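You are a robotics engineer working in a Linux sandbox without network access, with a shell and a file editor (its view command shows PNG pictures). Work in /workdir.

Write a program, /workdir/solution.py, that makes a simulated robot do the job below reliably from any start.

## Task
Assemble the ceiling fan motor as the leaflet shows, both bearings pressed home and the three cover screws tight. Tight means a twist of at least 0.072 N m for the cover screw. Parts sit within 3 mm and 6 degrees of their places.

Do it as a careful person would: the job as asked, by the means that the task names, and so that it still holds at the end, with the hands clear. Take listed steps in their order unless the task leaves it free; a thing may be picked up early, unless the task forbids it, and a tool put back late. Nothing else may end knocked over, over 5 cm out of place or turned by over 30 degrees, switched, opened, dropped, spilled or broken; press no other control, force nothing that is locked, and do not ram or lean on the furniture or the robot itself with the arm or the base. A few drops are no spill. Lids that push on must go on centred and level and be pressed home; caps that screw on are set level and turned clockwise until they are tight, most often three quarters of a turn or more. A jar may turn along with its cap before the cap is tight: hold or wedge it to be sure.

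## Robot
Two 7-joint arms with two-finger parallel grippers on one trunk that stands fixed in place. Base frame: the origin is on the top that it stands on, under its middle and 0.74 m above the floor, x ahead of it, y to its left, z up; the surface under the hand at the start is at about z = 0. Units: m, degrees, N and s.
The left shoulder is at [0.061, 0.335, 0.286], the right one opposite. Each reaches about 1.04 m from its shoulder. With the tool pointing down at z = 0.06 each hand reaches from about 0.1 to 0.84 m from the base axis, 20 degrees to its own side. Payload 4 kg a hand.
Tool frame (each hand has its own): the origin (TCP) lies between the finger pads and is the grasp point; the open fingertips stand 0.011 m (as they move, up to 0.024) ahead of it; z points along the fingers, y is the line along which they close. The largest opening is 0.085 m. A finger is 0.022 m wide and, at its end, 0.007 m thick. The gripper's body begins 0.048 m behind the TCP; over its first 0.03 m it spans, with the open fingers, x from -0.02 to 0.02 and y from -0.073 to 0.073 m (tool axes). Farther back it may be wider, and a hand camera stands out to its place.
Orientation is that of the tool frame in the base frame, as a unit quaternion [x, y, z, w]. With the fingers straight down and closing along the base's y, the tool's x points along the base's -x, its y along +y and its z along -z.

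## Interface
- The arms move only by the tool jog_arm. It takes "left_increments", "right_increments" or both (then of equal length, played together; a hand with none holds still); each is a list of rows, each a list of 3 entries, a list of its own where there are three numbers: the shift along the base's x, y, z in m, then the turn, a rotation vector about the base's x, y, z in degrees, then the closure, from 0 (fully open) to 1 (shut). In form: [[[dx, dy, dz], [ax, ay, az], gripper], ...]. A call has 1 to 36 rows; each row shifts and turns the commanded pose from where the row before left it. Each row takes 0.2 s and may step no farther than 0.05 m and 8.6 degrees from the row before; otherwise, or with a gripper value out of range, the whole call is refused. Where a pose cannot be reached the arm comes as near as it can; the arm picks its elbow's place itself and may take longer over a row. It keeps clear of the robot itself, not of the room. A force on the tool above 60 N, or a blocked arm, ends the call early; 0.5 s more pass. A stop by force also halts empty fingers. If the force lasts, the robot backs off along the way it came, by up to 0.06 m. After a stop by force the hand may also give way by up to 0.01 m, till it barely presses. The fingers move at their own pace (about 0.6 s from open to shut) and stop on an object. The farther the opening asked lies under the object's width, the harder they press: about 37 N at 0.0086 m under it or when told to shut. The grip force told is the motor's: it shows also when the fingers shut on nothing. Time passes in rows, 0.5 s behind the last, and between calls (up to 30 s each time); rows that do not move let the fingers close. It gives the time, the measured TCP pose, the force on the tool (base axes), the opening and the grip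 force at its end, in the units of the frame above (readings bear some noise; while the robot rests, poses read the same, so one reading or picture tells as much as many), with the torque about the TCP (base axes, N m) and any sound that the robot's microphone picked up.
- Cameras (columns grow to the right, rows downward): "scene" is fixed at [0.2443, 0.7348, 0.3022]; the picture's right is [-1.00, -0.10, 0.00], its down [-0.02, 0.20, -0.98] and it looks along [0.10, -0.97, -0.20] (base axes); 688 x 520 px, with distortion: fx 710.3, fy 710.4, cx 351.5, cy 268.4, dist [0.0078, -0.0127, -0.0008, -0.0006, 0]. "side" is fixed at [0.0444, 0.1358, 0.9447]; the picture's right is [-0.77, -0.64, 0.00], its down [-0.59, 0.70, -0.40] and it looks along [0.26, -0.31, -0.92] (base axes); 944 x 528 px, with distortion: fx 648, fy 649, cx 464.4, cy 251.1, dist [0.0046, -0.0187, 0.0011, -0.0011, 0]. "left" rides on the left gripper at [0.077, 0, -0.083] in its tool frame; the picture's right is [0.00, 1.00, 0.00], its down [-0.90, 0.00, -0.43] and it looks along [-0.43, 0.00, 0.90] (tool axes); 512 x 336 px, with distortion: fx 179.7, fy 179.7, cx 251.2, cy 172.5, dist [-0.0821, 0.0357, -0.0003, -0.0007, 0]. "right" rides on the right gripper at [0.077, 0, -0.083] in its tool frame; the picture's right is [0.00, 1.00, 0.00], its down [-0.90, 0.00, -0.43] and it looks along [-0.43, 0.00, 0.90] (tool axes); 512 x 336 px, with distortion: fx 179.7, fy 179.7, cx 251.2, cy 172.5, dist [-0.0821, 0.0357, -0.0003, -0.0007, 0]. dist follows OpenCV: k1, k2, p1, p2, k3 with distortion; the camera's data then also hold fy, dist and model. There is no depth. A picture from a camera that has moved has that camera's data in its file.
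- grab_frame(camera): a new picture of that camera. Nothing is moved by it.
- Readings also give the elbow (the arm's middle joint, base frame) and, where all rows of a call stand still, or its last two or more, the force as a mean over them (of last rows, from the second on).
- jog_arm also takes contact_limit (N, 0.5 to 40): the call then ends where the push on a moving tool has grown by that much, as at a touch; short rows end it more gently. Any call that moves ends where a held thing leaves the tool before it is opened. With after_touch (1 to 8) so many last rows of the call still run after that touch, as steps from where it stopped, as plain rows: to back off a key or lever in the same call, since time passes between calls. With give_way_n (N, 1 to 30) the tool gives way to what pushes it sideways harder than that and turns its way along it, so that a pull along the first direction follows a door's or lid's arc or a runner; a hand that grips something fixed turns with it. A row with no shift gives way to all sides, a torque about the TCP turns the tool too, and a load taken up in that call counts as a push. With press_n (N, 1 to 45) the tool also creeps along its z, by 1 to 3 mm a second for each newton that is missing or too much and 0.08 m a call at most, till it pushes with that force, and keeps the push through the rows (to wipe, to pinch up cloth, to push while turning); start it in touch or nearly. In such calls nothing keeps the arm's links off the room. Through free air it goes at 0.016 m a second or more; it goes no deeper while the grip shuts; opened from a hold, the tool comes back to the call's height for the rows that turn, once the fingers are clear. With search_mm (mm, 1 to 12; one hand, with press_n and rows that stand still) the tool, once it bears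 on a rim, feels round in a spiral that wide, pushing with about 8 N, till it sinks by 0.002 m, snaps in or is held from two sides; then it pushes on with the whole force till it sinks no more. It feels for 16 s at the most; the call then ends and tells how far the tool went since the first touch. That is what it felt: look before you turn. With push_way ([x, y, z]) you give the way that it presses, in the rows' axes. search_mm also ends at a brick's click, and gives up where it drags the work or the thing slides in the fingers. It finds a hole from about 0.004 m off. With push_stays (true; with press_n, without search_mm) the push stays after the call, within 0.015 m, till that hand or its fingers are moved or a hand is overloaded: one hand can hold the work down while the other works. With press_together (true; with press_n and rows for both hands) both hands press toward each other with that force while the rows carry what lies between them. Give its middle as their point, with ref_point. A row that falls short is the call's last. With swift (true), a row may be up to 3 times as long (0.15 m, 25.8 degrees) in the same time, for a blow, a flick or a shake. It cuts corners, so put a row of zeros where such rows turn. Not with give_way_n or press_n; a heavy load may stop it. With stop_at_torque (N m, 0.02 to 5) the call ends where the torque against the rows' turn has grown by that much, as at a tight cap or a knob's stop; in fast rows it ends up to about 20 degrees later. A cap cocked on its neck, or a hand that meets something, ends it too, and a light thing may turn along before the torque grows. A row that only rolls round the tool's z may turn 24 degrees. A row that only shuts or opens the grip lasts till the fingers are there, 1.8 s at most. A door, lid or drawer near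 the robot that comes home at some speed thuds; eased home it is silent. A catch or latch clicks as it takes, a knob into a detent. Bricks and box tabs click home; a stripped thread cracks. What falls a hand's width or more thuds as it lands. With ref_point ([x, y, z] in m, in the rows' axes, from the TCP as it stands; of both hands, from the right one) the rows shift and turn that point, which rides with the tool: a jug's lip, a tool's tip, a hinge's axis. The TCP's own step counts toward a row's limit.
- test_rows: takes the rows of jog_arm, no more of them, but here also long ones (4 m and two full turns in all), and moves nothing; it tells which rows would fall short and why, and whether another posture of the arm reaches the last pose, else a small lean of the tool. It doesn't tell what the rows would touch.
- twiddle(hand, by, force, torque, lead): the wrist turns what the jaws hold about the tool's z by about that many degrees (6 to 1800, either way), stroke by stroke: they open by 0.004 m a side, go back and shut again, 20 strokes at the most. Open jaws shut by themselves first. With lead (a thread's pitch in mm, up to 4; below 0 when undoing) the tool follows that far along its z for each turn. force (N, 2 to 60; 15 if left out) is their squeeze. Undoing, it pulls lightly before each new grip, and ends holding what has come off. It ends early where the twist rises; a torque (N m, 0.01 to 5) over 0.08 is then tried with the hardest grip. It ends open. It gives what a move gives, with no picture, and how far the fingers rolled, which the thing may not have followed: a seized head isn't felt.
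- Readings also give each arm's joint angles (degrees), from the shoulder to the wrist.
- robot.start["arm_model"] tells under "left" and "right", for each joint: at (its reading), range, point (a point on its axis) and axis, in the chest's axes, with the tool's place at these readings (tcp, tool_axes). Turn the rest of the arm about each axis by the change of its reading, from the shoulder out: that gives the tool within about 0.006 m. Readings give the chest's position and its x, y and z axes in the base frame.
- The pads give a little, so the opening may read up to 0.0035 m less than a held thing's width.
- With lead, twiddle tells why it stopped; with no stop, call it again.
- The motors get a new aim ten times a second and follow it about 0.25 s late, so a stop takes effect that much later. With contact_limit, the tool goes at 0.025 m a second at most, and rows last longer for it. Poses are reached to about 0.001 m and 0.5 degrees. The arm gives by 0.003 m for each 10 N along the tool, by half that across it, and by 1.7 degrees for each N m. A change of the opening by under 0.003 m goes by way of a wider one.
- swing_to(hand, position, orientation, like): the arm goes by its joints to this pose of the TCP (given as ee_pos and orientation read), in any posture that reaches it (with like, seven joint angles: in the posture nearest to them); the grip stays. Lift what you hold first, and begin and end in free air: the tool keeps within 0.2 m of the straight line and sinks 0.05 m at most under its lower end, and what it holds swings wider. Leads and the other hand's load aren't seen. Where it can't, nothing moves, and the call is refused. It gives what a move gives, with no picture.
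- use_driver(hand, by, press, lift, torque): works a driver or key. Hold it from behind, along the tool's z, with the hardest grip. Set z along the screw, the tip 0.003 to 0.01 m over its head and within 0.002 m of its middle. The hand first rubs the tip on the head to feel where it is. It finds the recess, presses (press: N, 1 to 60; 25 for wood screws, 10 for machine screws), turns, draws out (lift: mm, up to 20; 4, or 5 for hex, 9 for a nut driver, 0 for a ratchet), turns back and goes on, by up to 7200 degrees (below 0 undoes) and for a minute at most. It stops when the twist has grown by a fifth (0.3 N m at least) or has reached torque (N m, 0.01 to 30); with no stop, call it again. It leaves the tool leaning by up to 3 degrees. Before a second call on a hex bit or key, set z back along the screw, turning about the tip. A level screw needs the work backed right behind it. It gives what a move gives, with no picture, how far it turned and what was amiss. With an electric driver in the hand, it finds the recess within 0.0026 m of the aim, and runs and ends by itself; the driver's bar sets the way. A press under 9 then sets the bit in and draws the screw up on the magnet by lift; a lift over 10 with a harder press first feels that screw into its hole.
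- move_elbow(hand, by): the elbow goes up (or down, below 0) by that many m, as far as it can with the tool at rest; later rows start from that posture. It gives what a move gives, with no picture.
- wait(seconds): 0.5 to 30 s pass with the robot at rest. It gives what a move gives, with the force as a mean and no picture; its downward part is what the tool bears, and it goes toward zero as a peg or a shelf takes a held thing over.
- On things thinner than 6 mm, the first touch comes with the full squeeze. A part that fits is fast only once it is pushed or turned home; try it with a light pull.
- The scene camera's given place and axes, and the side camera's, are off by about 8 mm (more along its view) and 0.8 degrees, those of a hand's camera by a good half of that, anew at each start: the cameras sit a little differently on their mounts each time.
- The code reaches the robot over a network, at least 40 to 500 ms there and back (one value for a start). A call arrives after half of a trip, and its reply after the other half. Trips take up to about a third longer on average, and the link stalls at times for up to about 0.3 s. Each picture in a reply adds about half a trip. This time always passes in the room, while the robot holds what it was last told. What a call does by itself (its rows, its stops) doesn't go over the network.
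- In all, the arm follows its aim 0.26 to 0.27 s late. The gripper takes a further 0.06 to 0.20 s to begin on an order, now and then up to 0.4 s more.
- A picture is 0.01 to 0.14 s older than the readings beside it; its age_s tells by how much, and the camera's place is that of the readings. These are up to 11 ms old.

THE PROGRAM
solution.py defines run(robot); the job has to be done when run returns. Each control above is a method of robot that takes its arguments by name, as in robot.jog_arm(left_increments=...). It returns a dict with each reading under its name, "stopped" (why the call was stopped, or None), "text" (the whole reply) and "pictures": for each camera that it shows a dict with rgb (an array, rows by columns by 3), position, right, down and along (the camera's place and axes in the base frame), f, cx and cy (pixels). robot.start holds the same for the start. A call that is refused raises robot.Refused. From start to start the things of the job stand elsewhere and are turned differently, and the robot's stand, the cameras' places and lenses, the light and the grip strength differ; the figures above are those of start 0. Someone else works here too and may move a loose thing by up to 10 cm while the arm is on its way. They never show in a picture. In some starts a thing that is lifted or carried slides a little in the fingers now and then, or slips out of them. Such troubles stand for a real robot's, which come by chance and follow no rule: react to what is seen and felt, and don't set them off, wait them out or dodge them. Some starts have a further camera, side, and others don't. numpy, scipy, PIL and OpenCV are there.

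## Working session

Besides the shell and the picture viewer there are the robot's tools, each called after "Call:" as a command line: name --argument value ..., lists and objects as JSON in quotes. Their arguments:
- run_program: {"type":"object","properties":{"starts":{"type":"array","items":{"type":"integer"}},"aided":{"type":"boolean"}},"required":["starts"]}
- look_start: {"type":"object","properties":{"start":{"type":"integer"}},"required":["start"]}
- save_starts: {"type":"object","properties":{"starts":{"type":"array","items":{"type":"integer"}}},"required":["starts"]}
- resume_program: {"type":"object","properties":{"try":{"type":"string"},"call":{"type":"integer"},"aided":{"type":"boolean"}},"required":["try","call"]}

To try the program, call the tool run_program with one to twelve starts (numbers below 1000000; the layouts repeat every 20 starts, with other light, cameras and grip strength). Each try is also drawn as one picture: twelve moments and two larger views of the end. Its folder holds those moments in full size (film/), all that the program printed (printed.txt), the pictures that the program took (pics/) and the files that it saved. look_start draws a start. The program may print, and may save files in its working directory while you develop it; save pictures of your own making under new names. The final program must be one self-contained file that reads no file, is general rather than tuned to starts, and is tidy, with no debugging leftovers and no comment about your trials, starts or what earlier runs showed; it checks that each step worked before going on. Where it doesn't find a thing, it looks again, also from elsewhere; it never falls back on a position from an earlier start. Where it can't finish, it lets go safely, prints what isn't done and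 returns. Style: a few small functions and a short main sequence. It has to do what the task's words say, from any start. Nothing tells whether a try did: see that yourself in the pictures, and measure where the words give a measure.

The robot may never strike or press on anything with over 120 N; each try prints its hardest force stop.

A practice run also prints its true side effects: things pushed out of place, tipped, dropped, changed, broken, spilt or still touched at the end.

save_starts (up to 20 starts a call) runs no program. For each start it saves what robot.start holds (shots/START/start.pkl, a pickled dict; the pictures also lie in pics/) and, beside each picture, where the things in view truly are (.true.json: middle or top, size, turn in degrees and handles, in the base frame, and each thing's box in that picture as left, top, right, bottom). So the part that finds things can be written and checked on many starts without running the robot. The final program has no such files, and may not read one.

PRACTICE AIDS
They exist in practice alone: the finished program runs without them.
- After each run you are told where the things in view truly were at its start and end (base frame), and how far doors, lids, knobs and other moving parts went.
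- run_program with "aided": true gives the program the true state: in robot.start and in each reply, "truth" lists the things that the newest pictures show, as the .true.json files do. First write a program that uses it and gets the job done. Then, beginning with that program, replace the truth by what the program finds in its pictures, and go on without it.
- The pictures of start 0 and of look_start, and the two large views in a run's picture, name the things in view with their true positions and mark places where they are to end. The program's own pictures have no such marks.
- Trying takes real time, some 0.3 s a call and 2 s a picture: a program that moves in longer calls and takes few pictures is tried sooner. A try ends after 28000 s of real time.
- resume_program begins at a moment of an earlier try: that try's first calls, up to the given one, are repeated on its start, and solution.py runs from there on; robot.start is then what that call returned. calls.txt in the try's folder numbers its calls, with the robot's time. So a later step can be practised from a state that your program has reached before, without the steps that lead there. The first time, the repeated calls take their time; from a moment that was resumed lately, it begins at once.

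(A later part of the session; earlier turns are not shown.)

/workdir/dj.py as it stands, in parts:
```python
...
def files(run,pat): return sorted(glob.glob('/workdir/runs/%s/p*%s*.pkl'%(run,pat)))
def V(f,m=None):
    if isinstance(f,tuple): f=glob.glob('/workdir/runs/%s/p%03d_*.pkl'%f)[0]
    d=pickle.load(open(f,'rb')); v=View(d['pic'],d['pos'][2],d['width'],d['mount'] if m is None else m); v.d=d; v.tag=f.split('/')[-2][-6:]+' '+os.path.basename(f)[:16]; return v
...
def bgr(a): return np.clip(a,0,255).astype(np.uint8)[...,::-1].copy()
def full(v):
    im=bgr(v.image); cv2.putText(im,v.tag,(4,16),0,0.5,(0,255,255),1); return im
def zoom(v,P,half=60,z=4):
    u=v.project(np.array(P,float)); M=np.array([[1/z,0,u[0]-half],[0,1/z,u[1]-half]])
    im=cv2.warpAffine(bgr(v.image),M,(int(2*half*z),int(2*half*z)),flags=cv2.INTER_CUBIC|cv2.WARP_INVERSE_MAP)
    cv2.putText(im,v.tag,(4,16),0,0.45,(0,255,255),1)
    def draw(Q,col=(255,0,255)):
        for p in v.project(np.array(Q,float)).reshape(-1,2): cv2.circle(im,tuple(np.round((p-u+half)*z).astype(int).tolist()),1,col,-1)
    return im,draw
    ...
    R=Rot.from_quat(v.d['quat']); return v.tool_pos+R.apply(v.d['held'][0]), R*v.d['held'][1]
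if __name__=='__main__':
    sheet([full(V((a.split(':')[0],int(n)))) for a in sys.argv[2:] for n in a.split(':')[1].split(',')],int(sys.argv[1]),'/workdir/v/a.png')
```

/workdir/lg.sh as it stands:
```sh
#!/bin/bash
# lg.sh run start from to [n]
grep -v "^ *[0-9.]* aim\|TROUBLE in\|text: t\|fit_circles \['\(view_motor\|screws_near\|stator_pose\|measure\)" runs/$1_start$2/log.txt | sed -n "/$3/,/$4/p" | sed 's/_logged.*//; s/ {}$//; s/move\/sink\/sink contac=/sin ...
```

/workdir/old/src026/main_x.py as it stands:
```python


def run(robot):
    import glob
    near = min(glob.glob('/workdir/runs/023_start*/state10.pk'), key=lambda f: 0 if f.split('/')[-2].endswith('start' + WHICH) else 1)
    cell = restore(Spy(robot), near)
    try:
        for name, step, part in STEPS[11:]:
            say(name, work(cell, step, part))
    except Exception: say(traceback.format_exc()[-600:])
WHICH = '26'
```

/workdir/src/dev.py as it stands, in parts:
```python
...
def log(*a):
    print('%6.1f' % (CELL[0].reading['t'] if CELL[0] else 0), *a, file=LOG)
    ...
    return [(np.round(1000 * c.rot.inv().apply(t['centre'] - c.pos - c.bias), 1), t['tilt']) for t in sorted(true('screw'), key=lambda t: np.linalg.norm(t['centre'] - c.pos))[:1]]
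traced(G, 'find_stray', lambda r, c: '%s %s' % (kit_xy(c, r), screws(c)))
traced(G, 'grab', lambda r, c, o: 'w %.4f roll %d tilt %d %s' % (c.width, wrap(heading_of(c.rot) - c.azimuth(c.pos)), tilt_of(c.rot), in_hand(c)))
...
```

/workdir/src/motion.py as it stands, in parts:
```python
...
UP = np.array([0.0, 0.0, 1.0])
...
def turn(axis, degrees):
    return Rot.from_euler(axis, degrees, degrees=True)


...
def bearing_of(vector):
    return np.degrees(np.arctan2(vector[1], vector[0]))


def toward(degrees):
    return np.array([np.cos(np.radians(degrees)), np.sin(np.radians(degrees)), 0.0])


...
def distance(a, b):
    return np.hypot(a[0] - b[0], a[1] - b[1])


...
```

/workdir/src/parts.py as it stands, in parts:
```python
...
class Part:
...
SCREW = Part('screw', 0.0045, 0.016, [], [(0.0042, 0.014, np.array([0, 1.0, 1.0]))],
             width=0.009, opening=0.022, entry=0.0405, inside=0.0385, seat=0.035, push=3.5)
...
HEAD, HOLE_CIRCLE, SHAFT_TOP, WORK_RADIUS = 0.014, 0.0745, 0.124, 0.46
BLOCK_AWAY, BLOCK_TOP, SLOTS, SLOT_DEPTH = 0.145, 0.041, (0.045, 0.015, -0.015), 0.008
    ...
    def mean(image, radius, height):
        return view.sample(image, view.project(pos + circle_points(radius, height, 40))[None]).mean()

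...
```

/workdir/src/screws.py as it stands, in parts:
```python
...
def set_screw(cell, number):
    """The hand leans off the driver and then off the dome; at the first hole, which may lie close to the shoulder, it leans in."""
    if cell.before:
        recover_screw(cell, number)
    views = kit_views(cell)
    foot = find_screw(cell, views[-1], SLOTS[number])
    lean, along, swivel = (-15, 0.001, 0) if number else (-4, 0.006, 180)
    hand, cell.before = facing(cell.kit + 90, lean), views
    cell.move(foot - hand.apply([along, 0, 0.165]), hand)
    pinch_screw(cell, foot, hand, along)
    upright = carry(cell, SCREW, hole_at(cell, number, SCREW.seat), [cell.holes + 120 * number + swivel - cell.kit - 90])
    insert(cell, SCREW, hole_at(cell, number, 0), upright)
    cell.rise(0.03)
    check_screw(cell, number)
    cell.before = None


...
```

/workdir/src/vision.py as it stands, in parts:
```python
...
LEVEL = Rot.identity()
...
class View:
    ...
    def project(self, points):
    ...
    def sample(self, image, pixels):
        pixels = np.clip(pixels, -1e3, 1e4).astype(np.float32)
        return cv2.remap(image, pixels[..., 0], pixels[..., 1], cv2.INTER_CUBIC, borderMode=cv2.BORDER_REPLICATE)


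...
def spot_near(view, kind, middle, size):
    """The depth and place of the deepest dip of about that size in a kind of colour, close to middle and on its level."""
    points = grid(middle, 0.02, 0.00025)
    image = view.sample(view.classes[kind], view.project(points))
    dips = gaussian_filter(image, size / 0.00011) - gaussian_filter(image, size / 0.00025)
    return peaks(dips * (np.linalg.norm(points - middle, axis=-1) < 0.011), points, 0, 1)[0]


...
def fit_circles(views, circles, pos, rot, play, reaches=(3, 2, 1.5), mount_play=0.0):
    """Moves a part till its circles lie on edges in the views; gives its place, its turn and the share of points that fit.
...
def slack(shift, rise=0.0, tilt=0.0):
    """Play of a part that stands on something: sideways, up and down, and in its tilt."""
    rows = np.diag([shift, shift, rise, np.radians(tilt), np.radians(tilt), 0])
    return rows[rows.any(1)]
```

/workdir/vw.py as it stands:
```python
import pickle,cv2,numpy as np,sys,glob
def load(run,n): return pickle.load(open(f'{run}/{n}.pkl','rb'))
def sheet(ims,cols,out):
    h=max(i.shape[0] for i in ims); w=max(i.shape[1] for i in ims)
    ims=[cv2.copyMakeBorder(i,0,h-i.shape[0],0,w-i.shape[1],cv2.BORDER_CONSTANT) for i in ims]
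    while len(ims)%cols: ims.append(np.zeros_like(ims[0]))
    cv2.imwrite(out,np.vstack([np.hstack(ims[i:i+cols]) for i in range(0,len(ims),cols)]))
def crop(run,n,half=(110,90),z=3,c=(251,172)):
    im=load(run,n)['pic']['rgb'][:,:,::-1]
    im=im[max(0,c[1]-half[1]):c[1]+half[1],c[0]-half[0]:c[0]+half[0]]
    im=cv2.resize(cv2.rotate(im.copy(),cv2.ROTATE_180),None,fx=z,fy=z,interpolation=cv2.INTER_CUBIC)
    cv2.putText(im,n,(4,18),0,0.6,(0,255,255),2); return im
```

```bash
cd /workdir && cat src/main_drop.py; for f in runs/*/log.txt; do if grep -q "find_stray" $f; then echo "$(dirname $f | cut -c6-) $(grep -c DROP $f) $(grep -E '^ *[0-9.]+ (find_stray|recover_screw)' $f | sed 's/^ *[0-9.]* //; s/TROUBLE.*/X/; s/find_stray //; s/recover_screw //; s/\] \[.*/]/' | uniq | tr '\n' ' ' | cut -c1-260)"; fi; done; cat drops.py | head -30
```

```text
def quick_motor(cell):
    survey(cell)
    views = view_motor(cell, LOWER.circles)
    cell.holes = hole_angle(views, cell.centre, LEVEL, LOWER.height, LIGHTER)
    def cover(cell):
        place(cell, UPPER, cell.centre, cell.holes + np.array([0, 120, 240]))
    STEPS.append(('cover', cover, UPPER))
    work(cell, cover, UPPER)
    cell.motor_is((LOWER.radius, 0.045), (0.067, 0.058), (0.022, 0.078), (0.01, SHAFT_TOP))
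    view_motor(cell, UPPER.circles, UPPER.seat, 0.075)
    cell.holes = cell.kit + 180 + wrap(cell.holes - cell.kit - 180, 120)
    cell.variation = 0


def drop_one(cell, number, rng):
    lean, along, swivel = (-15, 0.001, 0) if number else (-4, 0.006, 180)
    cell.before = kit_views(cell)
    foot, hand = find_screw(cell, cell.before[-1], SLOTS[number]), facing(cell.kit + 90, lean)
    cell.move(foot - hand.apply([along, 0, 0.165]), hand)
    goal, back = foot + UP * 0.014 - hand.apply([along, 0, 0.0216]), -hand.apply(UP)
    cell.opening = SCREW.opening
    cell.move(goal + 0.025 * back, hand)
    close_on(cell, SCREW, goal, hand, back)
    cell.hold(SCREW, foot, LEVEL)
    cell.rise(0.014)
    far = rng.random() < 0.5
    cell.move(cell.pos + (0.1 if far else rng.uniform(0.0, 0.08)) * back, step=0.02)
    if far:
        goal, hand = cell.choose(upright_poses(cell.held, hole_at(cell, number, SCREW.seat), [cell.holes + 120 * number + swivel - cell.kit - 90]), None, 0.045, 'motor')
        poses = cell.route(goal + UP * 0.045, hand)
        cell.play(cell.rows(poses[:int(len(poses) * rng.uniform(0.3, 1))], 0.021))
    where = cell.foot
    cell.release(0.014); cell.rest(8); cell.rise(0.05)
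    return where


def run(robot):
    cell = Cell(Spy(robot))
    rng = np.random.default_rng(SEED + int(1e4 * abs(robot.start['right_ee_pos'][0] + robot.start['right_contact_force'][0] + robot.start['left_contact_force'][1])))
    try:
        quick_motor(cell)
        for number in range(3):
            try:
                where = drop_one(cell, number, rng)
            except Trouble as e:
                say('trouble', e); cell.release(0.022); cell.rise(0.1); where = cell.foot
            log('DROP', kit_xy(cell, where))
            for cell.variation in (0, 30, -30):
                try:
                    set_screw(cell, number); say(number, 'ok', cell.reading['t']); break
                except (Trouble, cell.robot.Refused) as e:
                    say(number, 'Trouble', e); free_hand(cell, SCREW)
            else: break
            cell.variation = 0
    except Exception: say(traceback.format_exc()[-600:])
SEED = 3
026_start0 3 [144, 50, 41] done [60, -47, 42] done [112, 66, 0] done 
026_start12 1 [-136, 29, 0] done [-74, 1, 42] X 
026_start18 3 [57, 158, 0] done [40, -58, 42] done [143, -26, 41] X [143, -27, 41] X [143, -26, 41] X 
026_start2 1 [145, 29, 41] X [68, 213, 0] done [149, 9, 41] X 
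026_start23 1 [170, 14, 0] X [170, 14, 0] X [170, 14, 0] X 
026_start26 2 [75, 88, 0] done [-73, 5, 42] done [103, -15, 0] done [31, -63, 42] X [-13, 32, 58] X 
026_start29 2 [-72, 17, 42] done [152, 25, 41] done X 
026_start31 3 [55, 46, 42] done [144, 24, 41] done [143, -5, 41] done X 
026_start35 1 [154, 41, 41] done X 
026_start5 3 [-119, 2, 0] done [72, -34, 42] done [148, -7, 41] done 
026_start7 1 [169, 19, 0] X [-75, 1, 42] X [145, 43, 41] X 
026_start8 1 [-156, 0, 0] done [-72, -7, 42] X [-71, -12, 42] X 
027_start0 1 [-120, 83, 0] X [145, 43, 41] X [144, 44, 41] X 
027_start1 1 [164, 76, 0] X [164, 76, 0] X [164, 76, 0] X 
027_start12 2 [74, 135, 0] done [95, -13, 22] X [95, -13, 22] X [95, -13, 22] X 
027_start14 1 [133, 43, 41] X [183, 9, 0] X [187, 6, 0] X 
027_start2 1 [-76, 2, 42] X [151, 47, 41] X [144, 41, 41] X 
027_start26 2 [148, 28, 41] X [145, 39, 41] X [147, 39, 41] done [148, 2, 41] X [143, -1, 41] X [52, 117, 0] X 
027_start3 1 [142, 46, 41] X [152, 42, 41] X [21, 274, 0] X 
027_start31 1 [163, 76, 0] X [163, 76, 0] X [163, 77, 0] X 
027_start35 2 [150, 56, 41] done [35, -63, 42] X [153, 16, 41] X [149, 18, 41] X 
027_start5 3 [149, 54, 41] X [-67, 178, 0] done [114, -29, 0] done [149, -5, 41] done 
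027_start7 1 [100, 29, 0] X [8, 187, 0] X [143, 41, 41] X 
027_start8 1 [-120, -5, 0] X [179, 5, 0] X [189, -46, 0] X 
031_start0 2 [-35, 100, 0] done [145, 12, 41] X [145, 12, 41] X [145, 12, 41] X 
031_start12 3 [145, 43, 41] done [145, 29, 41] done [155, 0, 41] X [150, 0, 41] X [148, 1, 41] done 
031_start18 3 [-103, 46, 0] done [144, 24, 41] done [144, -15, 41] done 
031_start2 1 [145, 42, 41] X [145, 42, 41] X [145, 42, 41] X 
031_start26 3 [-73, 4, 42] done [32, -65, 42] done [145, -4, 41] done [150, 28, 41] done 
031_start3 3 [-71, -13, 42] done [147, 32, 41] done [144, -5, 41] done 
031_start31 3 [142, 30, 41] done [154, 28, 41] done [104, 30, 0] done 
031_start35 3 [145, 44, 41] done [145, 13, 41] done [93, 44, 0] done [146, -16, 41] done [157, -13, 41] done 
031_start7 3 [-109, 50, 0] done [144, 12, 41] done [143, -2, 41] done 
031_start8 3 [103, 73, 0] done [142, -2, 41] X [135, 16, 41] done [103, 28, 0] X [36, -65, 42] X [18, -5, 78] X 
035_start102 0 [145, 11, 41] done 
035_start103 0 [145, 39, 41] X [145, 39, 41] X [145, 39, 41] X [145, 39, 41] X [145, 39, 41] X [145, 39, 41] X [145, 39, 41] X 
035_start116 0 [-75, 1, 42] X [-75, 3, 42] X [30, 247, 0] X [31, 247, 0] X [21, 250, 0] X [31, 253, 0] done [-75, 3, 42] X 
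036_start124 0 [117, 9, 0] X [117, 9, 0] X [117, 9, 0] X [117, 9, 0] X [116, 9, 0] X [117, 9, 0] X [117, 9, 0] X 
036_start129 0 [143, 9, 41] done 
import glob,re,sys
for d in sorted(sum([glob.glob('runs/%s_*'%r) for r in sys.argv[1:]],[])):
    out=[]; last=None; n=0
    try: L=open(d+'/log.txt').read().split('\n')
    except: continue
    for i,l in enumerate(L):
        m=re.match(r' *([0-9.]+) (.*)',l)
        if not m: continue
        t=float(m[1]); s=m[2]
        k=re.match(r'close_on (.*) miss',s)
        if k: last=(t,k[1]); n+=1
        if 'left the tool' in s and s.startswith('#') or 'look_in_hand TROUBLE' in s:
            out.append('%s +%.1fs %s'%(last and last[1][:9],last and t-last[0] or 0,s.split(' ')[1][:22]))
    print(d[5:],n,out)
```

```bash
cd /workdir && cat > t64.py <<'E'
from dj import *
ims=[]
for n in (69,70,71):
    v=V(('036_start124',n)); im,draw=zoom(v,[0.477,-0.069,0.005],70,4); ims.append(im)
v=V(('036_start124',71)); ims.append(cv2.resize(full(v),(853,560)))
sheet(ims[:3],3,'/workdir/v/a.png')
E
python t64.py
```

```text
(no output)
```

View /workdir/v/a.png

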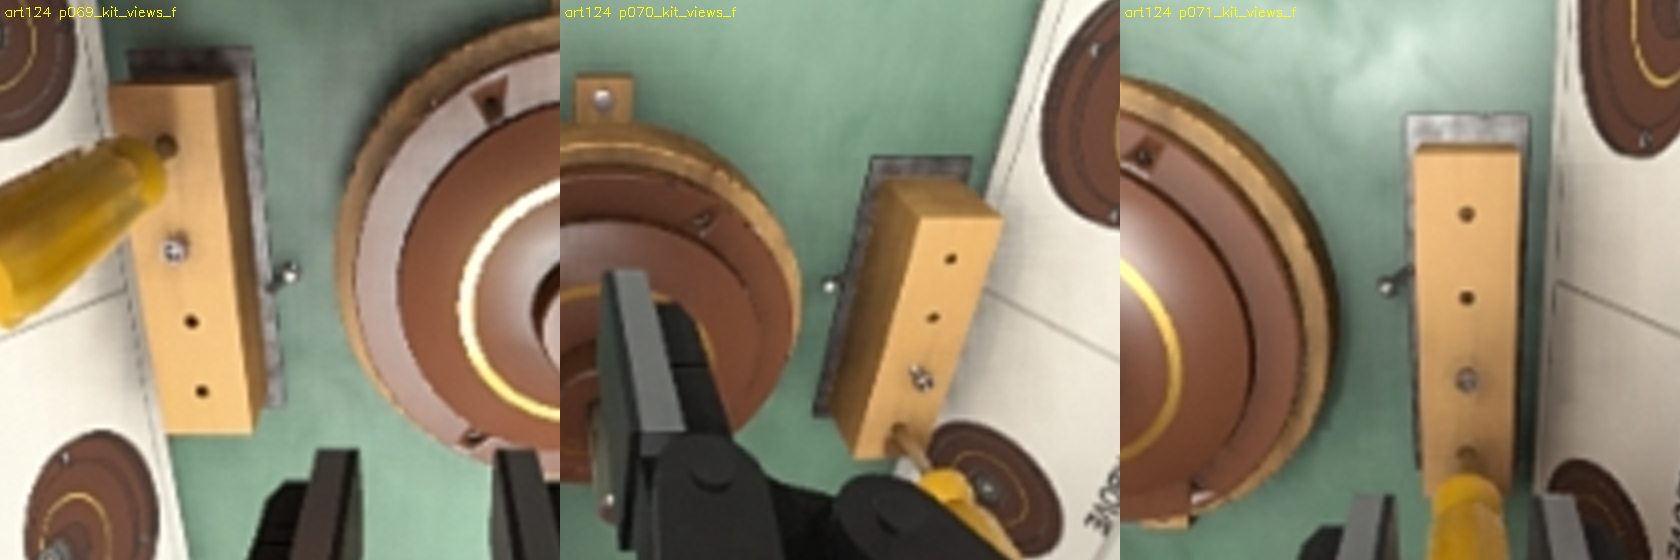

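```bash
cd /workdir && python drops.py 028 029 030 032 033 035 036 02[0-5] 01[0-9] | grep -v "\[\]$" | cut -c1-260; echo; python drops.py 028 029 030 032 033 035 036 | wc -l
```

```text
014_start39 0 ['None +0.0s TROUBLE']
015_start22 0 ['None +0.0s TROUBLE', 'None +0.0s TROUBLE', 'None +0.0s TROUBLE']
015_start23 0 ['None +0.0s TROUBLE']
015_start26 0 ['None +0.0s travel/carry/put_in', 'None +0.0s move/rise/press']
015_start30 0 ['None +0.0s travel/carry/put_in']
015_start34 0 ['None +0.0s TROUBLE', 'None +0.0s travel/carry/set_down']
015_start39 0 ['None +0.0s TROUBLE']
017_start18 0 ['None +0.0s move/set_screw/logged']
017_start2 0 ['None +0.0s travel/carry/set_screw']
017_start23 0 ['None +0.0s travel/carry/place']
017_start26 0 ['None +0.0s travel/carry/place', 'None +0.0s travel/carry/place']
017_start30 0 ['None +0.0s travel/carry/place', 'None +0.0s travel/carry/place']
017_start31 0 ['None +0.0s travel/carry/place']
017_start34 0 ['None +0.0s TROUBLE', 'None +0.0s move/rise/set_down', 'None +0.0s TROUBLE', 'None +0.0s move/rise/set_down', 'None +0.0s travel/carry/place']
017_start8 0 ['None +0.0s TROUBLE', 'None +0.0s move/rise/set_down', 'None +0.0s TROUBLE', 'None +0.0s move/rise/set_down', 'None +0.0s travel/carry/place', 'None +0.0s TROUBLE', 'None +0.0s move/rise/set_down', 'None +0.0s TROUBLE', 'None +0.0s move/rise/set_
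021_start34 0 ['None +0.0s run', 'None +0.0s run']
021_start8 0 ['None +0.0s run', 'None +0.0s run']
022_start2 19 ['upper cov +0.0s move/rise/pick', 'upper cov +3.3s TROUBLE']
022_start23 1 ['small bla +8.6s TROUBLE']
022_start26 11 ['large red +52.2s move/rise/press']
022_start30 12 ['small bla +3.7s travel/carry/place']
022_start35 12 ['large red +44.2s move/rise/press']
022_start36 14 ['rotor rin +4.0s travel/carry/place']
023_start1 12 ['rotor rin +9.8s TROUBLE', 'rotor rin +11.9s travel/carry/set_down', 'large red +3.7s travel/carry/place']
023_start2 11 ['screw +1.4s move/pinch_screw/set_s']
023_start26 18 ['rotor rin +3.9s travel/carry/place', 'large red +3.9s travel/carry/place']
023_start36 13 ['large red +3.3s TROUBLE']
032_start3 12 ['small bla +3.4s travel/carry/place', 'rotor rin +3.3s travel/carry/place']
032_start44 12 ['small bla +3.5s travel/carry/place', 'upper cov +3.5s travel/carry/place']
032_start47 11 ['rotor rin +3.3s TROUBLE']
032_start53 11 ['stator +3.4s travel/carry/place']
032_start54 14 ['rotor rin +3.3s travel/carry/place', 'rotor rin +3.3s TROUBLE', 'large red +3.3s TROUBLE']
032_start59 12 ['rotor rin +0.0s move/rise/pick', 'upper cov +0.0s move/rise/pick']
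033_start64 11 ['upper cov +0.0s move/rise/pick']
033_start72 11 ['small bla +3.5s travel/carry/place', 'small bla +19.4s move/rise/press', 'small bla +32.1s move/rise/press', 'rotor rin +9.2s TROUBLE']
035_start102 15 ['rotor rin +9.7s TROUBLE', 'rotor rin +11.3s travel/carry/set_down', 'upper cov +3.3s travel/carry/place']
035_start103 8 ['small bla +3.2s travel/carry/place', 'small bla +43.8s move/rise/press', 'large red +0.0s move/rise/pick', 'screw +3.1s travel/carry/set_screw']
035_start106 11 ['small bla +18.0s move/aim/insert']
035_start119 12 ['rotor rin +3.9s TROUBLE', 'stator +3.7s TROUBLE']
036_start124 12 ['small bla +3.3s travel/carry/place', 'small bla +3.3s travel/carry/place', 'small bla +3.3s travel/carry/place', 'small bla +3.3s TROUBLE', 'screw +3.2s travel/carry/set_screw']
036_start125 13 ['upper cov +3.5s travel/carry/place']
036_start130 11 ['small bla +3.2s travel/carry/place']

54
```

```bash
cd /workdir && sed -n '225,240p' runs/036_start130/log.txt | cut -c1-220; ./lg.sh 036 129 "===== set screw 1" "===== set screw 2" 70 170
```

```text
 586.9 spot_near ['find_screw'] 0.163 [-0.5 -3.5]
 586.9 fit_circles ['find_screw'] shift [-0.3  0.2  0. ] tilt 0.0 q 0.96
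 586.9 find_screw [ 0.5046 -0.0649  0.033 ] 
 594.7 aim miss [-0.3  0.  -0.6]
 599.1 aim miss [ 0.1 -0.3 -0.5]
 601.4 close_on screw miss [ 0.1 -0.2 -0.4] w 0.0089 grip 22.6
 604.7 pinch_screw held [ 4.8  0.  34.7] w 0.0089
 617.2 aim miss [-0.3  0.7  0.2]
 617.2 #479 move/sink/sink contac=3.5 [0.3984, -0.149, 0.0721] F [-0.1, 0.2, 0.2] T [-0.01, -0.01, 0.0] w 0.0089 row 8: the force on the tool passed its limit at 60 N (the readings are from after the stop) {'stops so far
 619.2    sunk: foot [ 0.3961 -0.1447  0.0374] F [-0.1, 0.2, 0.2] T [-0.01, -0.01, 0.0]
 621.4 insert screw
 627.0 #486 p060_check_screw_set_screw_logged
 627.0 head_near ['check_screw'] [-1.5  0. ]
 627.0 check_screw  []
 627.0 ===== set screw 2 True None call 486 real 867
 632.2 #489 p061_kit_views_set_screw_logged_work
 625.0 ===== set screw 1 True None call 409 real 844
 628.9 #412 p055_kit_views_set_screw
 636.5 #415 p056_kit_views_set_screw
 640.4 #418 p057_kit_views_set_screw
 640.4 spot_near ['find_screw'] 0.148 [ 4.8 -5.3]
 640.4 fit_circles ['find_screw'] shift [-0.6 -0.   0. ] tilt 0.0 q 0.89
 640.4 find_screw [ 0.6147 -0.1831  0.033 ] 
 654.9 close_on screw miss [-0.  -0.1  0.1] w 0.0087 grip 23.0
 658.5 pinch_screw held [ 4.8 -0.  35.2] w 0.0087
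 673.1 #441 sink 3.5 [0.6001, -0.3146, 0.0772] F [-0.5, -0.9, -0.1] T [0.02, 0.03, 0.02] w 0.0087 row 5: touch
 675.0    sunk: foot [ 0.5954 -0.313   0.042 ] F [-0.5, -0.9, -0.1] T [0.02, 0.03, 0.02]
 676.0 #443 sink 3.5 [0.6007, -0.3155, 0.0773] F [-0.6, 0.4, 0.4] T [-0.02, 0.02, 0.0] w 0.0087 row 6: touch
 677.9    sunk: foot [ 0.596  -0.314   0.0421] F [-0.6, 0.4, 0.4] T [-0.02, 0.02, 0.0]
 683.9 #450 sink 3.5 [0.5987, -0.3148, 0.0773] F [-0.5, 0.1, 0.3] T [0.0, 0.05, 0.03] w 0.0087 row 5: touch
 685.7    sunk: foot [ 0.594  -0.3132  0.0421] F [-0.5, 0.1, 0.3] T [0.0, 0.05, 0.03]
 691.7 #457 sink 3.5 [0.5997, -0.3157, 0.0772] F [-0.7, -0.2, -0.3] T [0.02, 0.03, 0.0] w 0.0087 row 5: touch
 693.4    sunk: foot [ 0.595  -0.3141  0.042 ] F [-0.7, -0.2, -0.3] T [0.02, 0.03, 0.0]
 699.4 #464 sink 3.5 [0.599, -0.3155, 0.0771] F [1.0, 0.1, 0.6] T [0.02, -0.02, -0.02] w 0.0087 row 5: touch
 701.1    sunk: foot [ 0.5943 -0.3139  0.0419] F [1.0, 0.1, 0.6] T [0.02, -0.02, -0.02]
 703.2 #467 sink 3.5 [0.5998, -0.3156, 0.077] F [0.2, -0.4, 0.8] T [0.03, 0.02, -0.01] w 0.0087 row 5: touch
 705.0    sunk: foot [ 0.5951 -0.3141  0.0418] F [0.2, -0.4, 0.8] T [0.03, 0.02, -0.01]
 711.0 #474 sink 3.5 [0.6002, -0.3144, 0.077] F [-0.4, 0.0, 0.2] T [0.01, -0.03, 0.0] w 0.0087 row 4: touch
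 712.6    sunk: foot [ 0.5955 -0.3128  0.0418] F [-0.4, 0.0, 0.2] T [0.01, -0.03, 0.0]
 718.6 #481 sink 3.5 [0.5973, -0.3155, 0.0772] F [-0.1, -0.4, 0.7] T [0.03, 0.0, 0.0] w 0.0087 row 5: touch
 720.5    sunk: foot [ 0.5926 -0.3139  0.042 ] F [-0.1, -0.4, 0.7] T [0.03, 0.0, 0.0]
 726.7 #488 sink 3.5 [0.6026, -0.3147, 0.0772] F [-0.3, 0.1, 0.8] T [0.02, -0.05, 0.01] w 0.0087 row 5: touch
 728.4    sunk: foot [ 0.5979 -0.3131  0.042 ] F [-0.3, 0.1, 0.8] T [0.02, -0.05, 0.01]
 734.5 #495 sink 3.5 [0.6016, -0.3128, 0.0772] F [-0.1, 0.1, 0.3] T [-0.01, 0.02, -0.04] w 0.0087 row 6: touch
 736.5    sunk: foot [ 0.5969 -0.3112  0.042 ] F [-0.1, 0.1, 0.3] T [-0.01, 0.02, -0.04]
 742.3 #502 sink 3.5 [0.5997, -0.3121, 0.0771] F [-0.4, -0.2, -0.3] T [-0.01, 0.0, 0.0] w 0.0087 row 6: touch
 744.4    sunk: foot [ 0.595  -0.3106  0.0419] F [-0.4, -0.2, -0.3] T [-0.01, 0.0, 0.0]
 746.4 #505 sink 3.5 [0.5998, -0.3129, 0.0772] F [-0.3, -0.9, 0.9] T [-0.02, -0.01, -0.05] w 0.0087 row 5: touch
 748.3    sunk: foot [ 0.5951 -0.3113  0.042 ] F [-0.3, -0.9, 0.9] T [-0.02, -0.01, -0.05]
 754.1 #512 sink 3.5 [0.5975, -0.3139, 0.0772] F [-0.2, 0.6, 0.3] T [0.04, -0.01, 0.0] w 0.0087 row 4: touch
 755.7    sunk: foot [ 0.5928 -0.3123  0.042 ] F [-0.2, 0.6, 0.3] T [0.04, -0.01, 0.0]
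 761.6 #519 sink 3.5 [0.5974, -0.3135, 0.0772] F [-0.5, 0.9, 1.2] T [0.01, 0.05, 0.01] w 0.0087 row 4: touch
 763.3    sunk: foot [ 0.5927 -0.3119  0.042 ] F [-0.5, 0.9, 1.2] T [0.01, 0.05, 0.01]
 764.3 insert TROUBLE the screw does not go in w 0.0087
 775.0 #524 sink 4 [0.6098, -0.1818, 0.0745] F [1.1, -1.9, -0.2] T [-0.03, -0.04, 0.02] w 0.0087 row 15: touch
 778.9    sunk: foot [ 0.6137 -0.1831  0.0393] F [1.1, -1.9, -0.2] T [-0.03, -0.04, 0.02]
 778.9 set_down screw
 797.0 #532 p058_kit_views_find_stray_recover_screw_set_s
 804.7 #535 p059_kit_views_find_stray_recover_screw_set_s
 808.9 #538 p060_kit_views_find_stray_recover_screw_set_s
 808.9 find_stray [143, 9, 41] []
 825.5 #546 sink 3 [0.6147, -0.1822, 0.0636] F [-0.4, -0.4, 0.2] T [0.01, 0.03, -0.03] w 0.0301 row 12: touch
 834.9 grab w 0.0091 roll -15 tilt 0 
 837.9 square_up [ 36.  38.  -5. 107.   5.  34.  -4.]
 841.6 #554 sink 3 [0.4487, -0.003, 0.0217] F [-0.6, 0.9, 0.4] T [0.01, -0.04, 0.02] w 0.0091 row 12: touch
 850.2 lay_down heading 40 tilt 59
 853.7 square_up [ 36.  38.  -4. 107.   5.  35.  -3.]
 855.0 #561 p061_lay_out_recover_screw_set_screw
 855.0 fit_lying off [2.8 7.2] heading 32 true []
 866.2 #569 sink 3 [0.4463, 0.0016, 0.0215] F [0.0, 0.3, -0.2] T [-0.01, -0.03, 0.01] w 0.0298 row 9: touch
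 875.0 grab w 0.0091 roll -9 tilt 59 
 879.0 square_up [ 40.  38.  -0. 106.   0.  36.   1.]
 892.8 #583 sink 3.5 [0.6096, -0.1705, 0.071] F [1.3, -0.1, -0.2] T [0.03, -0.02, 0.04] w 0.0091 row 7: touch
 895.0    sunk: foot [ 0.613  -0.1835  0.0393] F [1.3, -0.1, -0.2] T [0.03, -0.02, 0.04]
 899.1    sunk: foot [ 0.6147 -0.1829  0.0348] F [-0.1, -0.1, -0.2] T [-0.02, -0.03, -0.02]
 902.0 insert screw
 910.6 #593 p062_view_motor_view_cover_recover_screw
 917.9 #597 p063_view_motor_view_cover_recover_screw
 917.9 view_motor [ 0.5224 -0.2951  0.    ]  yaws []
 917.9 hole_angle 103.70 off -1.23
 917.9 recover_screw done
 924.9 #600 p064_kit_views_set_screw
 932.4 #603 p065_kit_views_set_screw
 936.3 #606 p066_kit_views_set_screw
 936.3 spot_near ['find_screw'] 0.149 [ 4.2 -4.3]
 936.3 fit_circles ['find_screw'] shift [-0.5  0.2  0. ] tilt 0.0 q 1.00
```

```bash
cd /workdir && cat > t64.py <<'E'
from dj import *
def rect(v,c0,kit,z,A=(0.07,0.23),C=(-0.10,0.14),st=0.00033):
    a=np.arange(*A,st); c=np.arange(*C,st)[::-1]
    P=c0+a[None,:,None]*toward(kit)+c[:,None,None]*toward(kit+90)+UP*z
    im=bgr(v.sample(v.image,v.project(P)))
    for x in np.arange(0.08,0.23,0.02):
        u=int((x-A[0])/st); cv2.line(im,(u,0),(u,12),(0,0,255),1); cv2.putText(im,'%d'%round(x*1000),(u-12,26),0,0.4,(0,0,255),1)
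        for y in np.arange(-0.08,0.14,0.02): cv2.circle(im,(u,int((C[1]-y)/st)),1,(255,0,255),-1)
    for y in np.arange(-0.08,0.14,0.02): cv2.putText(im,'%d'%round(y*1000),(2,int((C[1]-y)/st)+4),0,0.4,(0,0,255),1)
    cv2.putText(im,'z=%g'%z,(200,im.shape[0]-8),0,0.6,(0,255,255),1)
    return im
if __name__=='__main__':
    c0=np.array([0.36,-0.08,0])
    a,b=V(('036_start124',69)),V(('036_start124',71))
    sheet([rect(a,c0,0,0.0),rect(b,c0,0,0.0),rect(b,c0,0,0.041)],3,'/workdir/v/a.png')
    print(a.eye-c0,b.eye-c0,a.d['kit'],a.d['centre'])
E
python t64.py
```

```text
[ 0.0577 -0.0933  0.2869] [0.1442 0.0949 0.2872] -0.13494882292200217 [ 0.3595 -0.0787  0.    ]
```

View /workdir/v/a.png

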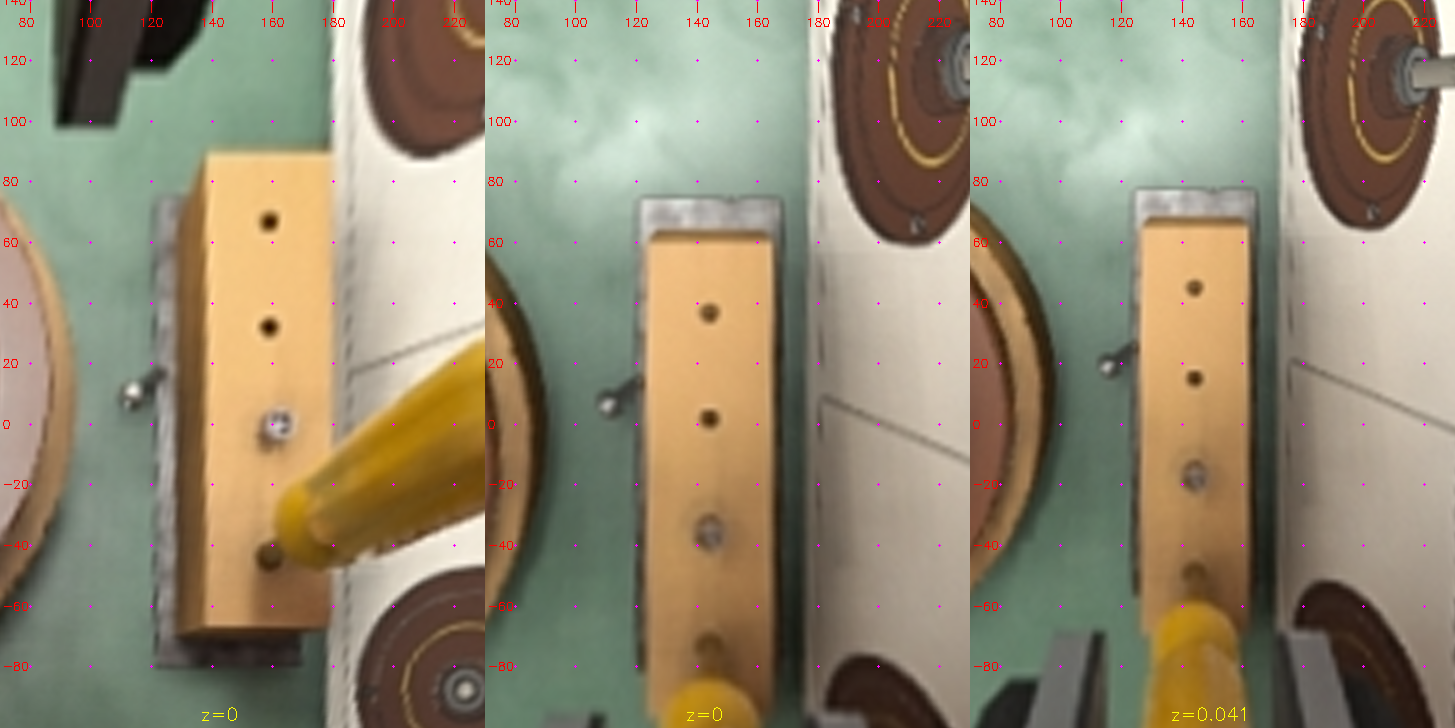

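```bash
cd /workdir && cat src/main_x.py; cat ed.py; cp -r src old/src036; cat > t65.py <<'E'
from t64 import *
fs=files('035_start103','kit_views')
print([os.path.basename(f)[:22] for f in fs])
v=[V(f) for f in fs[:6]]
c0=v[0].d['centre']; kit=v[0].d['kit']; print(c0,kit)
sheet([rect(v[2],c0,kit,0.0),rect(v[5],c0,kit,0.0),rect(v[4],c0,kit,0.0)],3,'/workdir/v/a.png')
E
python t65.py
```

```text
def run(robot):
    cell = restore(Spy(robot), '/workdir/runs/033_start72/state01.pk')
    def tell(tag):
        cell.look(); say(tag, cell.sound, [(t['centre'], t['tilt'], t['foot_top_z']) for t in true('small black bearing')])
    cell.move(at_height(cell.pos, 0.12)); tell('before')
    view_motor(cell, LOWER.circles)
    for force in (10, 25, 40, 40):
        say(force, press(cell, at_height(cell.centre, 0.018), 0.016, force, 0.03)); cell.move(at_height(cell.pos, 0.1)); tell('after')
def sub(path, old, new, count=1):
    path = '/workdir/src/%s.py' % path
    s = open(path).read()
    assert old in s, (path, old)
    open(path, 'w').write(s.replace(old, new, count))
def between(path, a, b, new):
    path = '/workdir/src/%s.py' % path
    s = open(path).read()
    i = s.index(a); j = s.index(b, i) if b else len(s)
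    open(path, 'w').write(s[:i] + new + s[j:])
['p054_kit_views_set_scr', 'p055_kit_views_set_scr', 'p056_kit_views_set_scr', 'p057_kit_views_find_st', 'p058_kit_views_find_st', 'p059_kit_views_find_st', 'p060_kit_views_find_st', 'p061_kit_views_find_st', 'p062_kit_views_find_st', 'p063_kit_views_find_st', 'p064_kit_views_find_st', 'p065_kit_views_find_st', 'p066_kit_views_find_st', 'p067_kit_views_find_st', 'p068_kit_views_find_st', 'p069_kit_views_find_st', 'p070_kit_views_find_st', 'p071_kit_views_find_st', 'p072_kit_views_find_st', 'p073_kit_views_find_st', 'p074_kit_views_find_st', 'p075_kit_views_find_st', 'p076_kit_views_find_st', 'p077_kit_views_find_st']
[ 0.523  -0.2955  0.    ] 46.37248693585296
```

View /workdir/v/a.png

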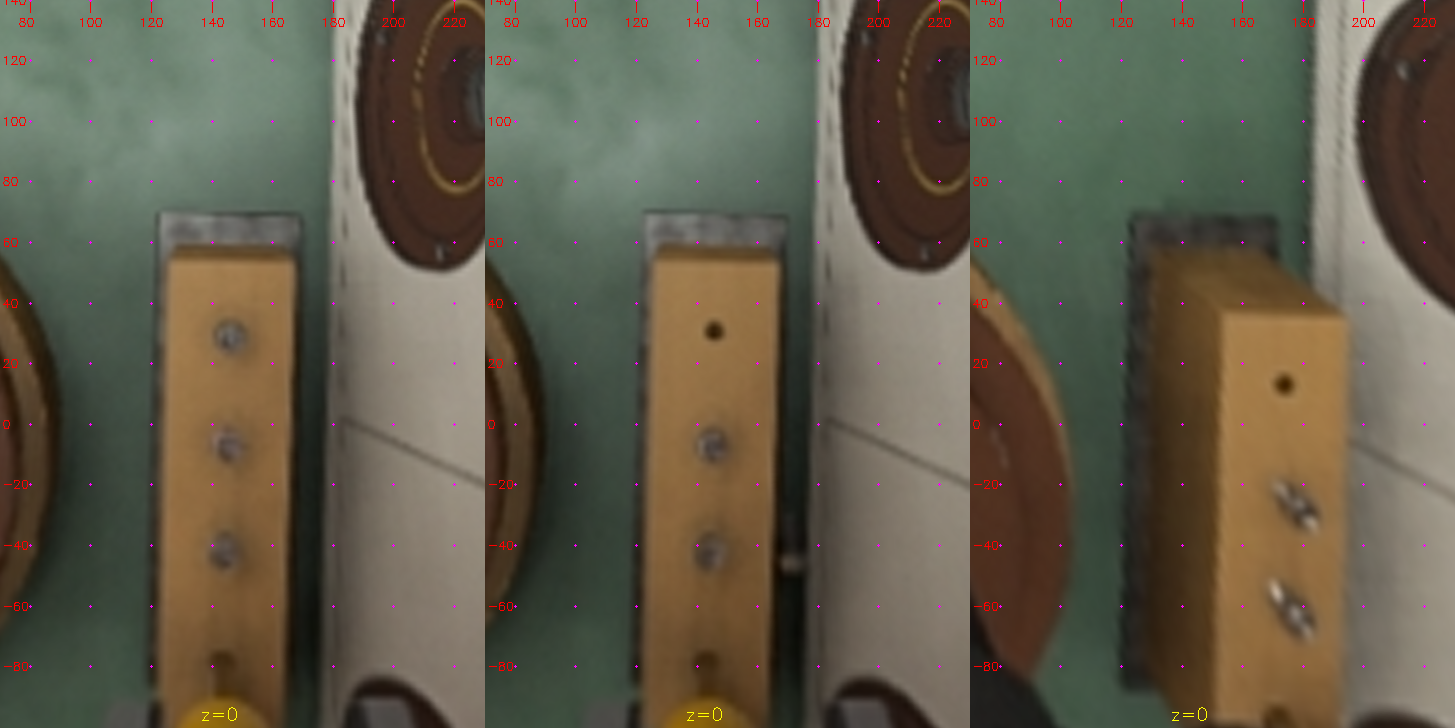

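```bash
cd /workdir && cat > t66.py <<'E'
from dj import *
import re
for d in sorted(glob.glob('runs/03[2356]_*')):
    run=d[5:]; fs=files(run,'kit_views_set')
    if len(fs)<3: continue
    v=V(fs[2]); c0=v.d['centre']; kit=v.d['kit']
    feet=[]; pal=[]
    for slot in SLOTS:
        p,h=spot_near(v,'warmth',c0+BLOCK_AWAY*toward(kit)+slot*toward(kit+90)+UP*(BLOCK_TOP-SLOT_DEPTH+HEAD),0.002)
        feet.append(fit_circles([v],SCREW.circles,h-UP*HEAD,LEVEL,slack(0.001),(2,1.5,1.5))[0]); pal.append(p)
    m=np.mean(feet,0); k1=bearing_of(m-c0)-np.degrees(np.arctan2(0.015,0.145)); k2=bearing_of(feet[0]-feet[2])-90
    L=re.findall(r'fit_holder \[([^\]]*)\]',open(d+'/log.txt').read())
    h=np.array(L[0].split(),float) if L else np.full(3,np.nan)
    R=turn('z',-k1)
    print(run,np.round(pal,2),'len %.1f bend %.1f away %.1f'%(1000*distance(feet[0],feet[2]),1000*distance(feet[0]+feet[2],2*feet[1]),1000*distance(m,c0)),'kit %.1f %.1f %.1f'%(kit,k1,k2),np.round(1000*R.apply(m-0.063*toward(k1+90)-h)[:2],1),np.round(1000*R.apply(m-0.063*toward(k2+90)-h)[:2],1))
E
python t66.py
```

```text
032_start2 [0.16 0.14 0.13] len 59.6 bend 0.6 away 146.2 kit 0.9 -0.4 0.1 [-0.1 -0.6] [ 0.5 -0.6]
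032_start26 [0.17 0.13 0.12] len 59.3 bend 0.4 away 144.2 kit 47.4 45.3 44.6 [-0.5  0.5] [-1.2  0.5]
032_start3 [0.2  0.16 0.14] len 60.0 bend 0.8 away 145.7 kit 45.4 45.2 44.7 [-0.1  0.2] [-0.7  0.2]
032_start31 [0.17 0.16 0.14] len 60.2 bend 0.4 away 146.2 kit -0.1 -0.1 0.1 [ 0.1 -0.7] [ 0.3 -0.7]
032_start44 [0.17 0.16 0.11] len 59.4 bend 0.9 away 145.5 kit 0.9 -0.5 0.2 [-0.9 -0.2] [-0.1 -0.2]
032_start45 [0.19 0.15 0.13] len 60.4 bend 0.7 away 146.2 kit 0.2 -0.6 -0.2 [-0.6 -0.2] [-0.1 -0.2]
032_start47 [0.17 0.14 0.13] len 59.7 bend 0.6 away 144.8 kit 0.9 -0.1 0.5 [-0.4  0. ] [0.3 0. ]
032_start50 [0.21 0.16 0.16] len 59.5 bend 1.1 away 144.9 kit 0.2 -0.4 -0.4 [-0.7  0.5] [-0.7  0.5]
032_start53 [0.16 0.13 0.11] len 59.5 bend 0.6 away 145.9 kit 0.9 -0.1 -0.0 [-0.1 -0.1] [-0.1 -0.1]
032_start54 [0.18 0.15 0.16] len 59.8 bend 0.7 away 145.6 kit 46.4 44.8 44.6 [-0.9 -0.3] [-1.1 -0.3]
032_start57 [0.16 0.16 0.1 ] len 60.2 bend 1.8 away 144.9 kit 47.4 45.2 44.6 [ 0.2 -0.5] [-0.4 -0.5]
032_start59 [0.15 0.11 0.08] len 59.6 bend 0.5 away 145.7 kit 0.9 -0.3 -0.2 [-0.6 -0.5] [-0.5 -0.5]
033_start60 [0.16 0.12 0.12] len 60.6 bend 0.8 away 147.2 kit 0.9 -0.4 0.3 [-1.  -0.4] [-0.2 -0.4]
033_start61 [0.17 0.14 0.13] len 59.9 bend 0.4 away 145.9 kit 0.9 -0.5 -0.1 [-1.2 -0.3] [-0.7 -0.3]
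033_start62 [0.17 0.15 0.13] len 59.4 bend 0.8 away 145.2 kit 0.9 -0.3 0.3 [-0.4 -0.4] [ 0.2 -0.4]
033_start63 [0.19 0.17 0.14] len 60.0 bend 0.2 away 146.0 kit 45.4 45.3 45.6 [-0.2  0. ] [0.2 0. ]
033_start64 [0.16 0.12 0.11] len 60.0 bend 0.4 away 146.5 kit 0.9 0.1 -0.2 [ 0.2 -0.2] [-0.2 -0.2]
033_start65 [0.17 0.12 0.07] len 60.7 bend 1.2 away 145.2 kit 0.9 -0.3 0.5 [-0.1 -0.5] [ 0.7 -0.5]
033_start66 [0.17 0.14 0.11] len 60.0 bend 0.2 away 145.8 kit 46.4 45.2 45.0 [ 0.2 -0.4] [-0.  -0.4]
033_start68 [0.16 0.13 0.1 ] len 59.8 bend 0.6 away 145.2 kit 0.9 0.1 -0.2 [ 0.  -0.3] [-0.2 -0.3]
033_start69 [0.18 0.13 0.14] len 59.8 bend 0.8 away 144.7 kit 48.3 45.1 44.8 [-0.3 -0. ] [-0.5 -0. ]
033_start70 [0.16 0.12 0.11] len 59.7 bend 0.9 away 146.6 kit 0.9 -0.3 0.2 [-0.3 -0.1] [ 0.3 -0.1]
033_start71 [0.2  0.16 0.12] len 59.7 bend 1.3 away 146.5 kit -0.1 0.1 -0.5 [-0.7  0.1] [-1.4  0.1]
033_start72 [0.18 0.16 0.12] len 60.8 bend 0.1 away 146.2 kit 0.9 -0.2 0.4 [-0.5 -0.9] [ 0.1 -0.9]
035_start100 [0.17 0.15 0.14] len 60.2 bend 0.6 away 145.0 kit 0.9 -0.0 -0.2 [ 0.1 -0.6] [-0.1 -0.6]
035_start101 [0.17 0.16 0.12] len 59.5 bend 0.5 away 146.1 kit -0.1 -0.6 -0.2 [-1.2 -0.1] [-0.8 -0.1]
035_start102 [0.2  0.17 0.13] len 60.2 bend 0.5 away 146.1 kit 0.9 -0.7 0.5 [-0.5 -0.5] [ 0.9 -0.5]
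035_start103 [0.15 0.11 0.12] len 59.7 bend 0.6 away 144.8 kit 46.4 44.4 44.8 [nan nan] [nan nan]
035_start106 [0.17 0.19 0.17] len 60.5 bend 0.5 away 144.4 kit 46.4 44.7 45.5 [-0.4 -0.5] [ 0.5 -0.5]
035_start107 [0.17 0.15 0.06] len 60.2 bend 0.7 away 144.1 kit 0.9 0.3 0.2 [-0.5 -0.4] [-0.7 -0.4]
035_start113 [0.15 0.15 0.11] len 60.5 bend 0.8 away 146.4 kit -1.2 -0.0 0.1 [-0.2  0. ] [-0.1  0. ]
035_start114 [0.18 0.16 0.14] len 60.3 bend 0.4 away 144.1 kit 46.4 45.3 45.1 [-0.1 -0.1] [-0.4 -0.1]
035_start115 [0.18 0.16 0.13] len 59.7 bend 0.4 away 145.9 kit 0.9 -0.1 0.1 [-0.1 -0.4] [ 0.2 -0.4]
035_start116 [0.17 0.14 0.06] len 60.1 bend 0.5 away 146.9 kit 0.2 0.2 0.6 [nan nan] [nan nan]
035_start118 [0.17 0.15 0.13] len 60.4 bend 0.9 away 145.0 kit -0.1 -0.5 0.0 [-0.6 -0.5] [-0.1 -0.5]
035_start119 [0.19 0.16 0.14] len 60.0 bend 1.0 away 145.6 kit 0.9 0.0 0.0 [ 0.4 -0.1] [ 0.4 -0.1]
036_start122 [0.17 0.15 0.12] len 60.1 bend 0.8 away 145.2 kit -0.5 0.2 0.4 [-0.4 -0.3] [-0.2 -0.3]
036_start123 [0.19 0.16 0.13] len 59.5 bend 0.6 away 144.0 kit 45.4 45.5 44.8 [-0.1 -0.2] [-0.9 -0.2]
036_start124 [0.18 0.16 0.13] len 60.2 bend 0.3 away 145.3 kit -0.1 -0.6 0.1 [nan nan] [nan nan]
036_start125 [0.18 0.15 0.12] len 59.6 bend 0.1 away 144.9 kit 0.9 -0.4 0.3 [-0.   0.2] [0.7 0.2]
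036_start126 [0.17 0.14 0.13] len 60.5 bend 0.3 away 145.7 kit 47.4 44.8 45.2 [-0.4 -0.4] [ 0.  -0.4]
036_start128 [0.18 0.15 0.09] len 59.3 bend 0.4 away 145.0 kit 2.0 0.5 0.1 [0.2 0.7] [-0.3  0.7]
036_start129 [0.17 0.16 0.14] len 59.2 bend 1.3 away 144.3 kit 46.9 44.4 44.8 [-1.2 -0.2] [-0.8 -0.2]
036_start130 [0.19 0.16 0.14] len 60.3 bend 0.7 away 144.6 kit 0.9 -0.3 -0.2 [-0.7 -0.5] [-0.6 -0.5]
036_start131 [0.16 0.13 0.09] len 60.1 bend 0.5 away 145.4 kit 0.9 -0.5 0.2 [-1.1 -0.4] [-0.4 -0.4]
036_start132 [0.18 0.16 0.13] len 60.1 bend 0.7 away 146.2 kit 0.9 -0.4 -0.2 [-0.3  0.1] [-0.1  0.1]
036_start136 [0.18 0.13 0.14] len 59.8 bend 0.3 away 145.5 kit -0.1 -0.1 -0.1 [-0.4 -0.1] [-0.4 -0.1]
036_start137 [0.19 0.17 0.16] len 59.7 bend 0.3 away 145.0 kit 46.4 45.4 45.1 [-0.8  0.2] [-1.1  0.2]
```

```bash
cd /workdir && cat > t67.py <<'E'
from dj import *
ims=[]
for run in ('035_start107','035_start116','033_start65','032_start59','036_start128','036_start131'):
    fs=files(run,'kit_views_set'); v=V(fs[2]); c0=v.d['centre']; kit=v.d['kit']
    ims.append(zoom(v,c0+BLOCK_AWAY*toward(kit)+0.005*toward(kit+90)+UP*0.047,36,5)[0])
sheet(ims,3,'/workdir/v/a.png')
E
python t67.py; grep -h "spot_near \['find_screw'\]" runs/03[56]_*/log.txt | awk '{print $4}' | sort -n | head -12 | tr '\n' ' '
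```

```text
0.064 0.094 0.098 0.099 0.100 0.105 0.107 0.110 0.113 0.115 0.119 0.121 
```

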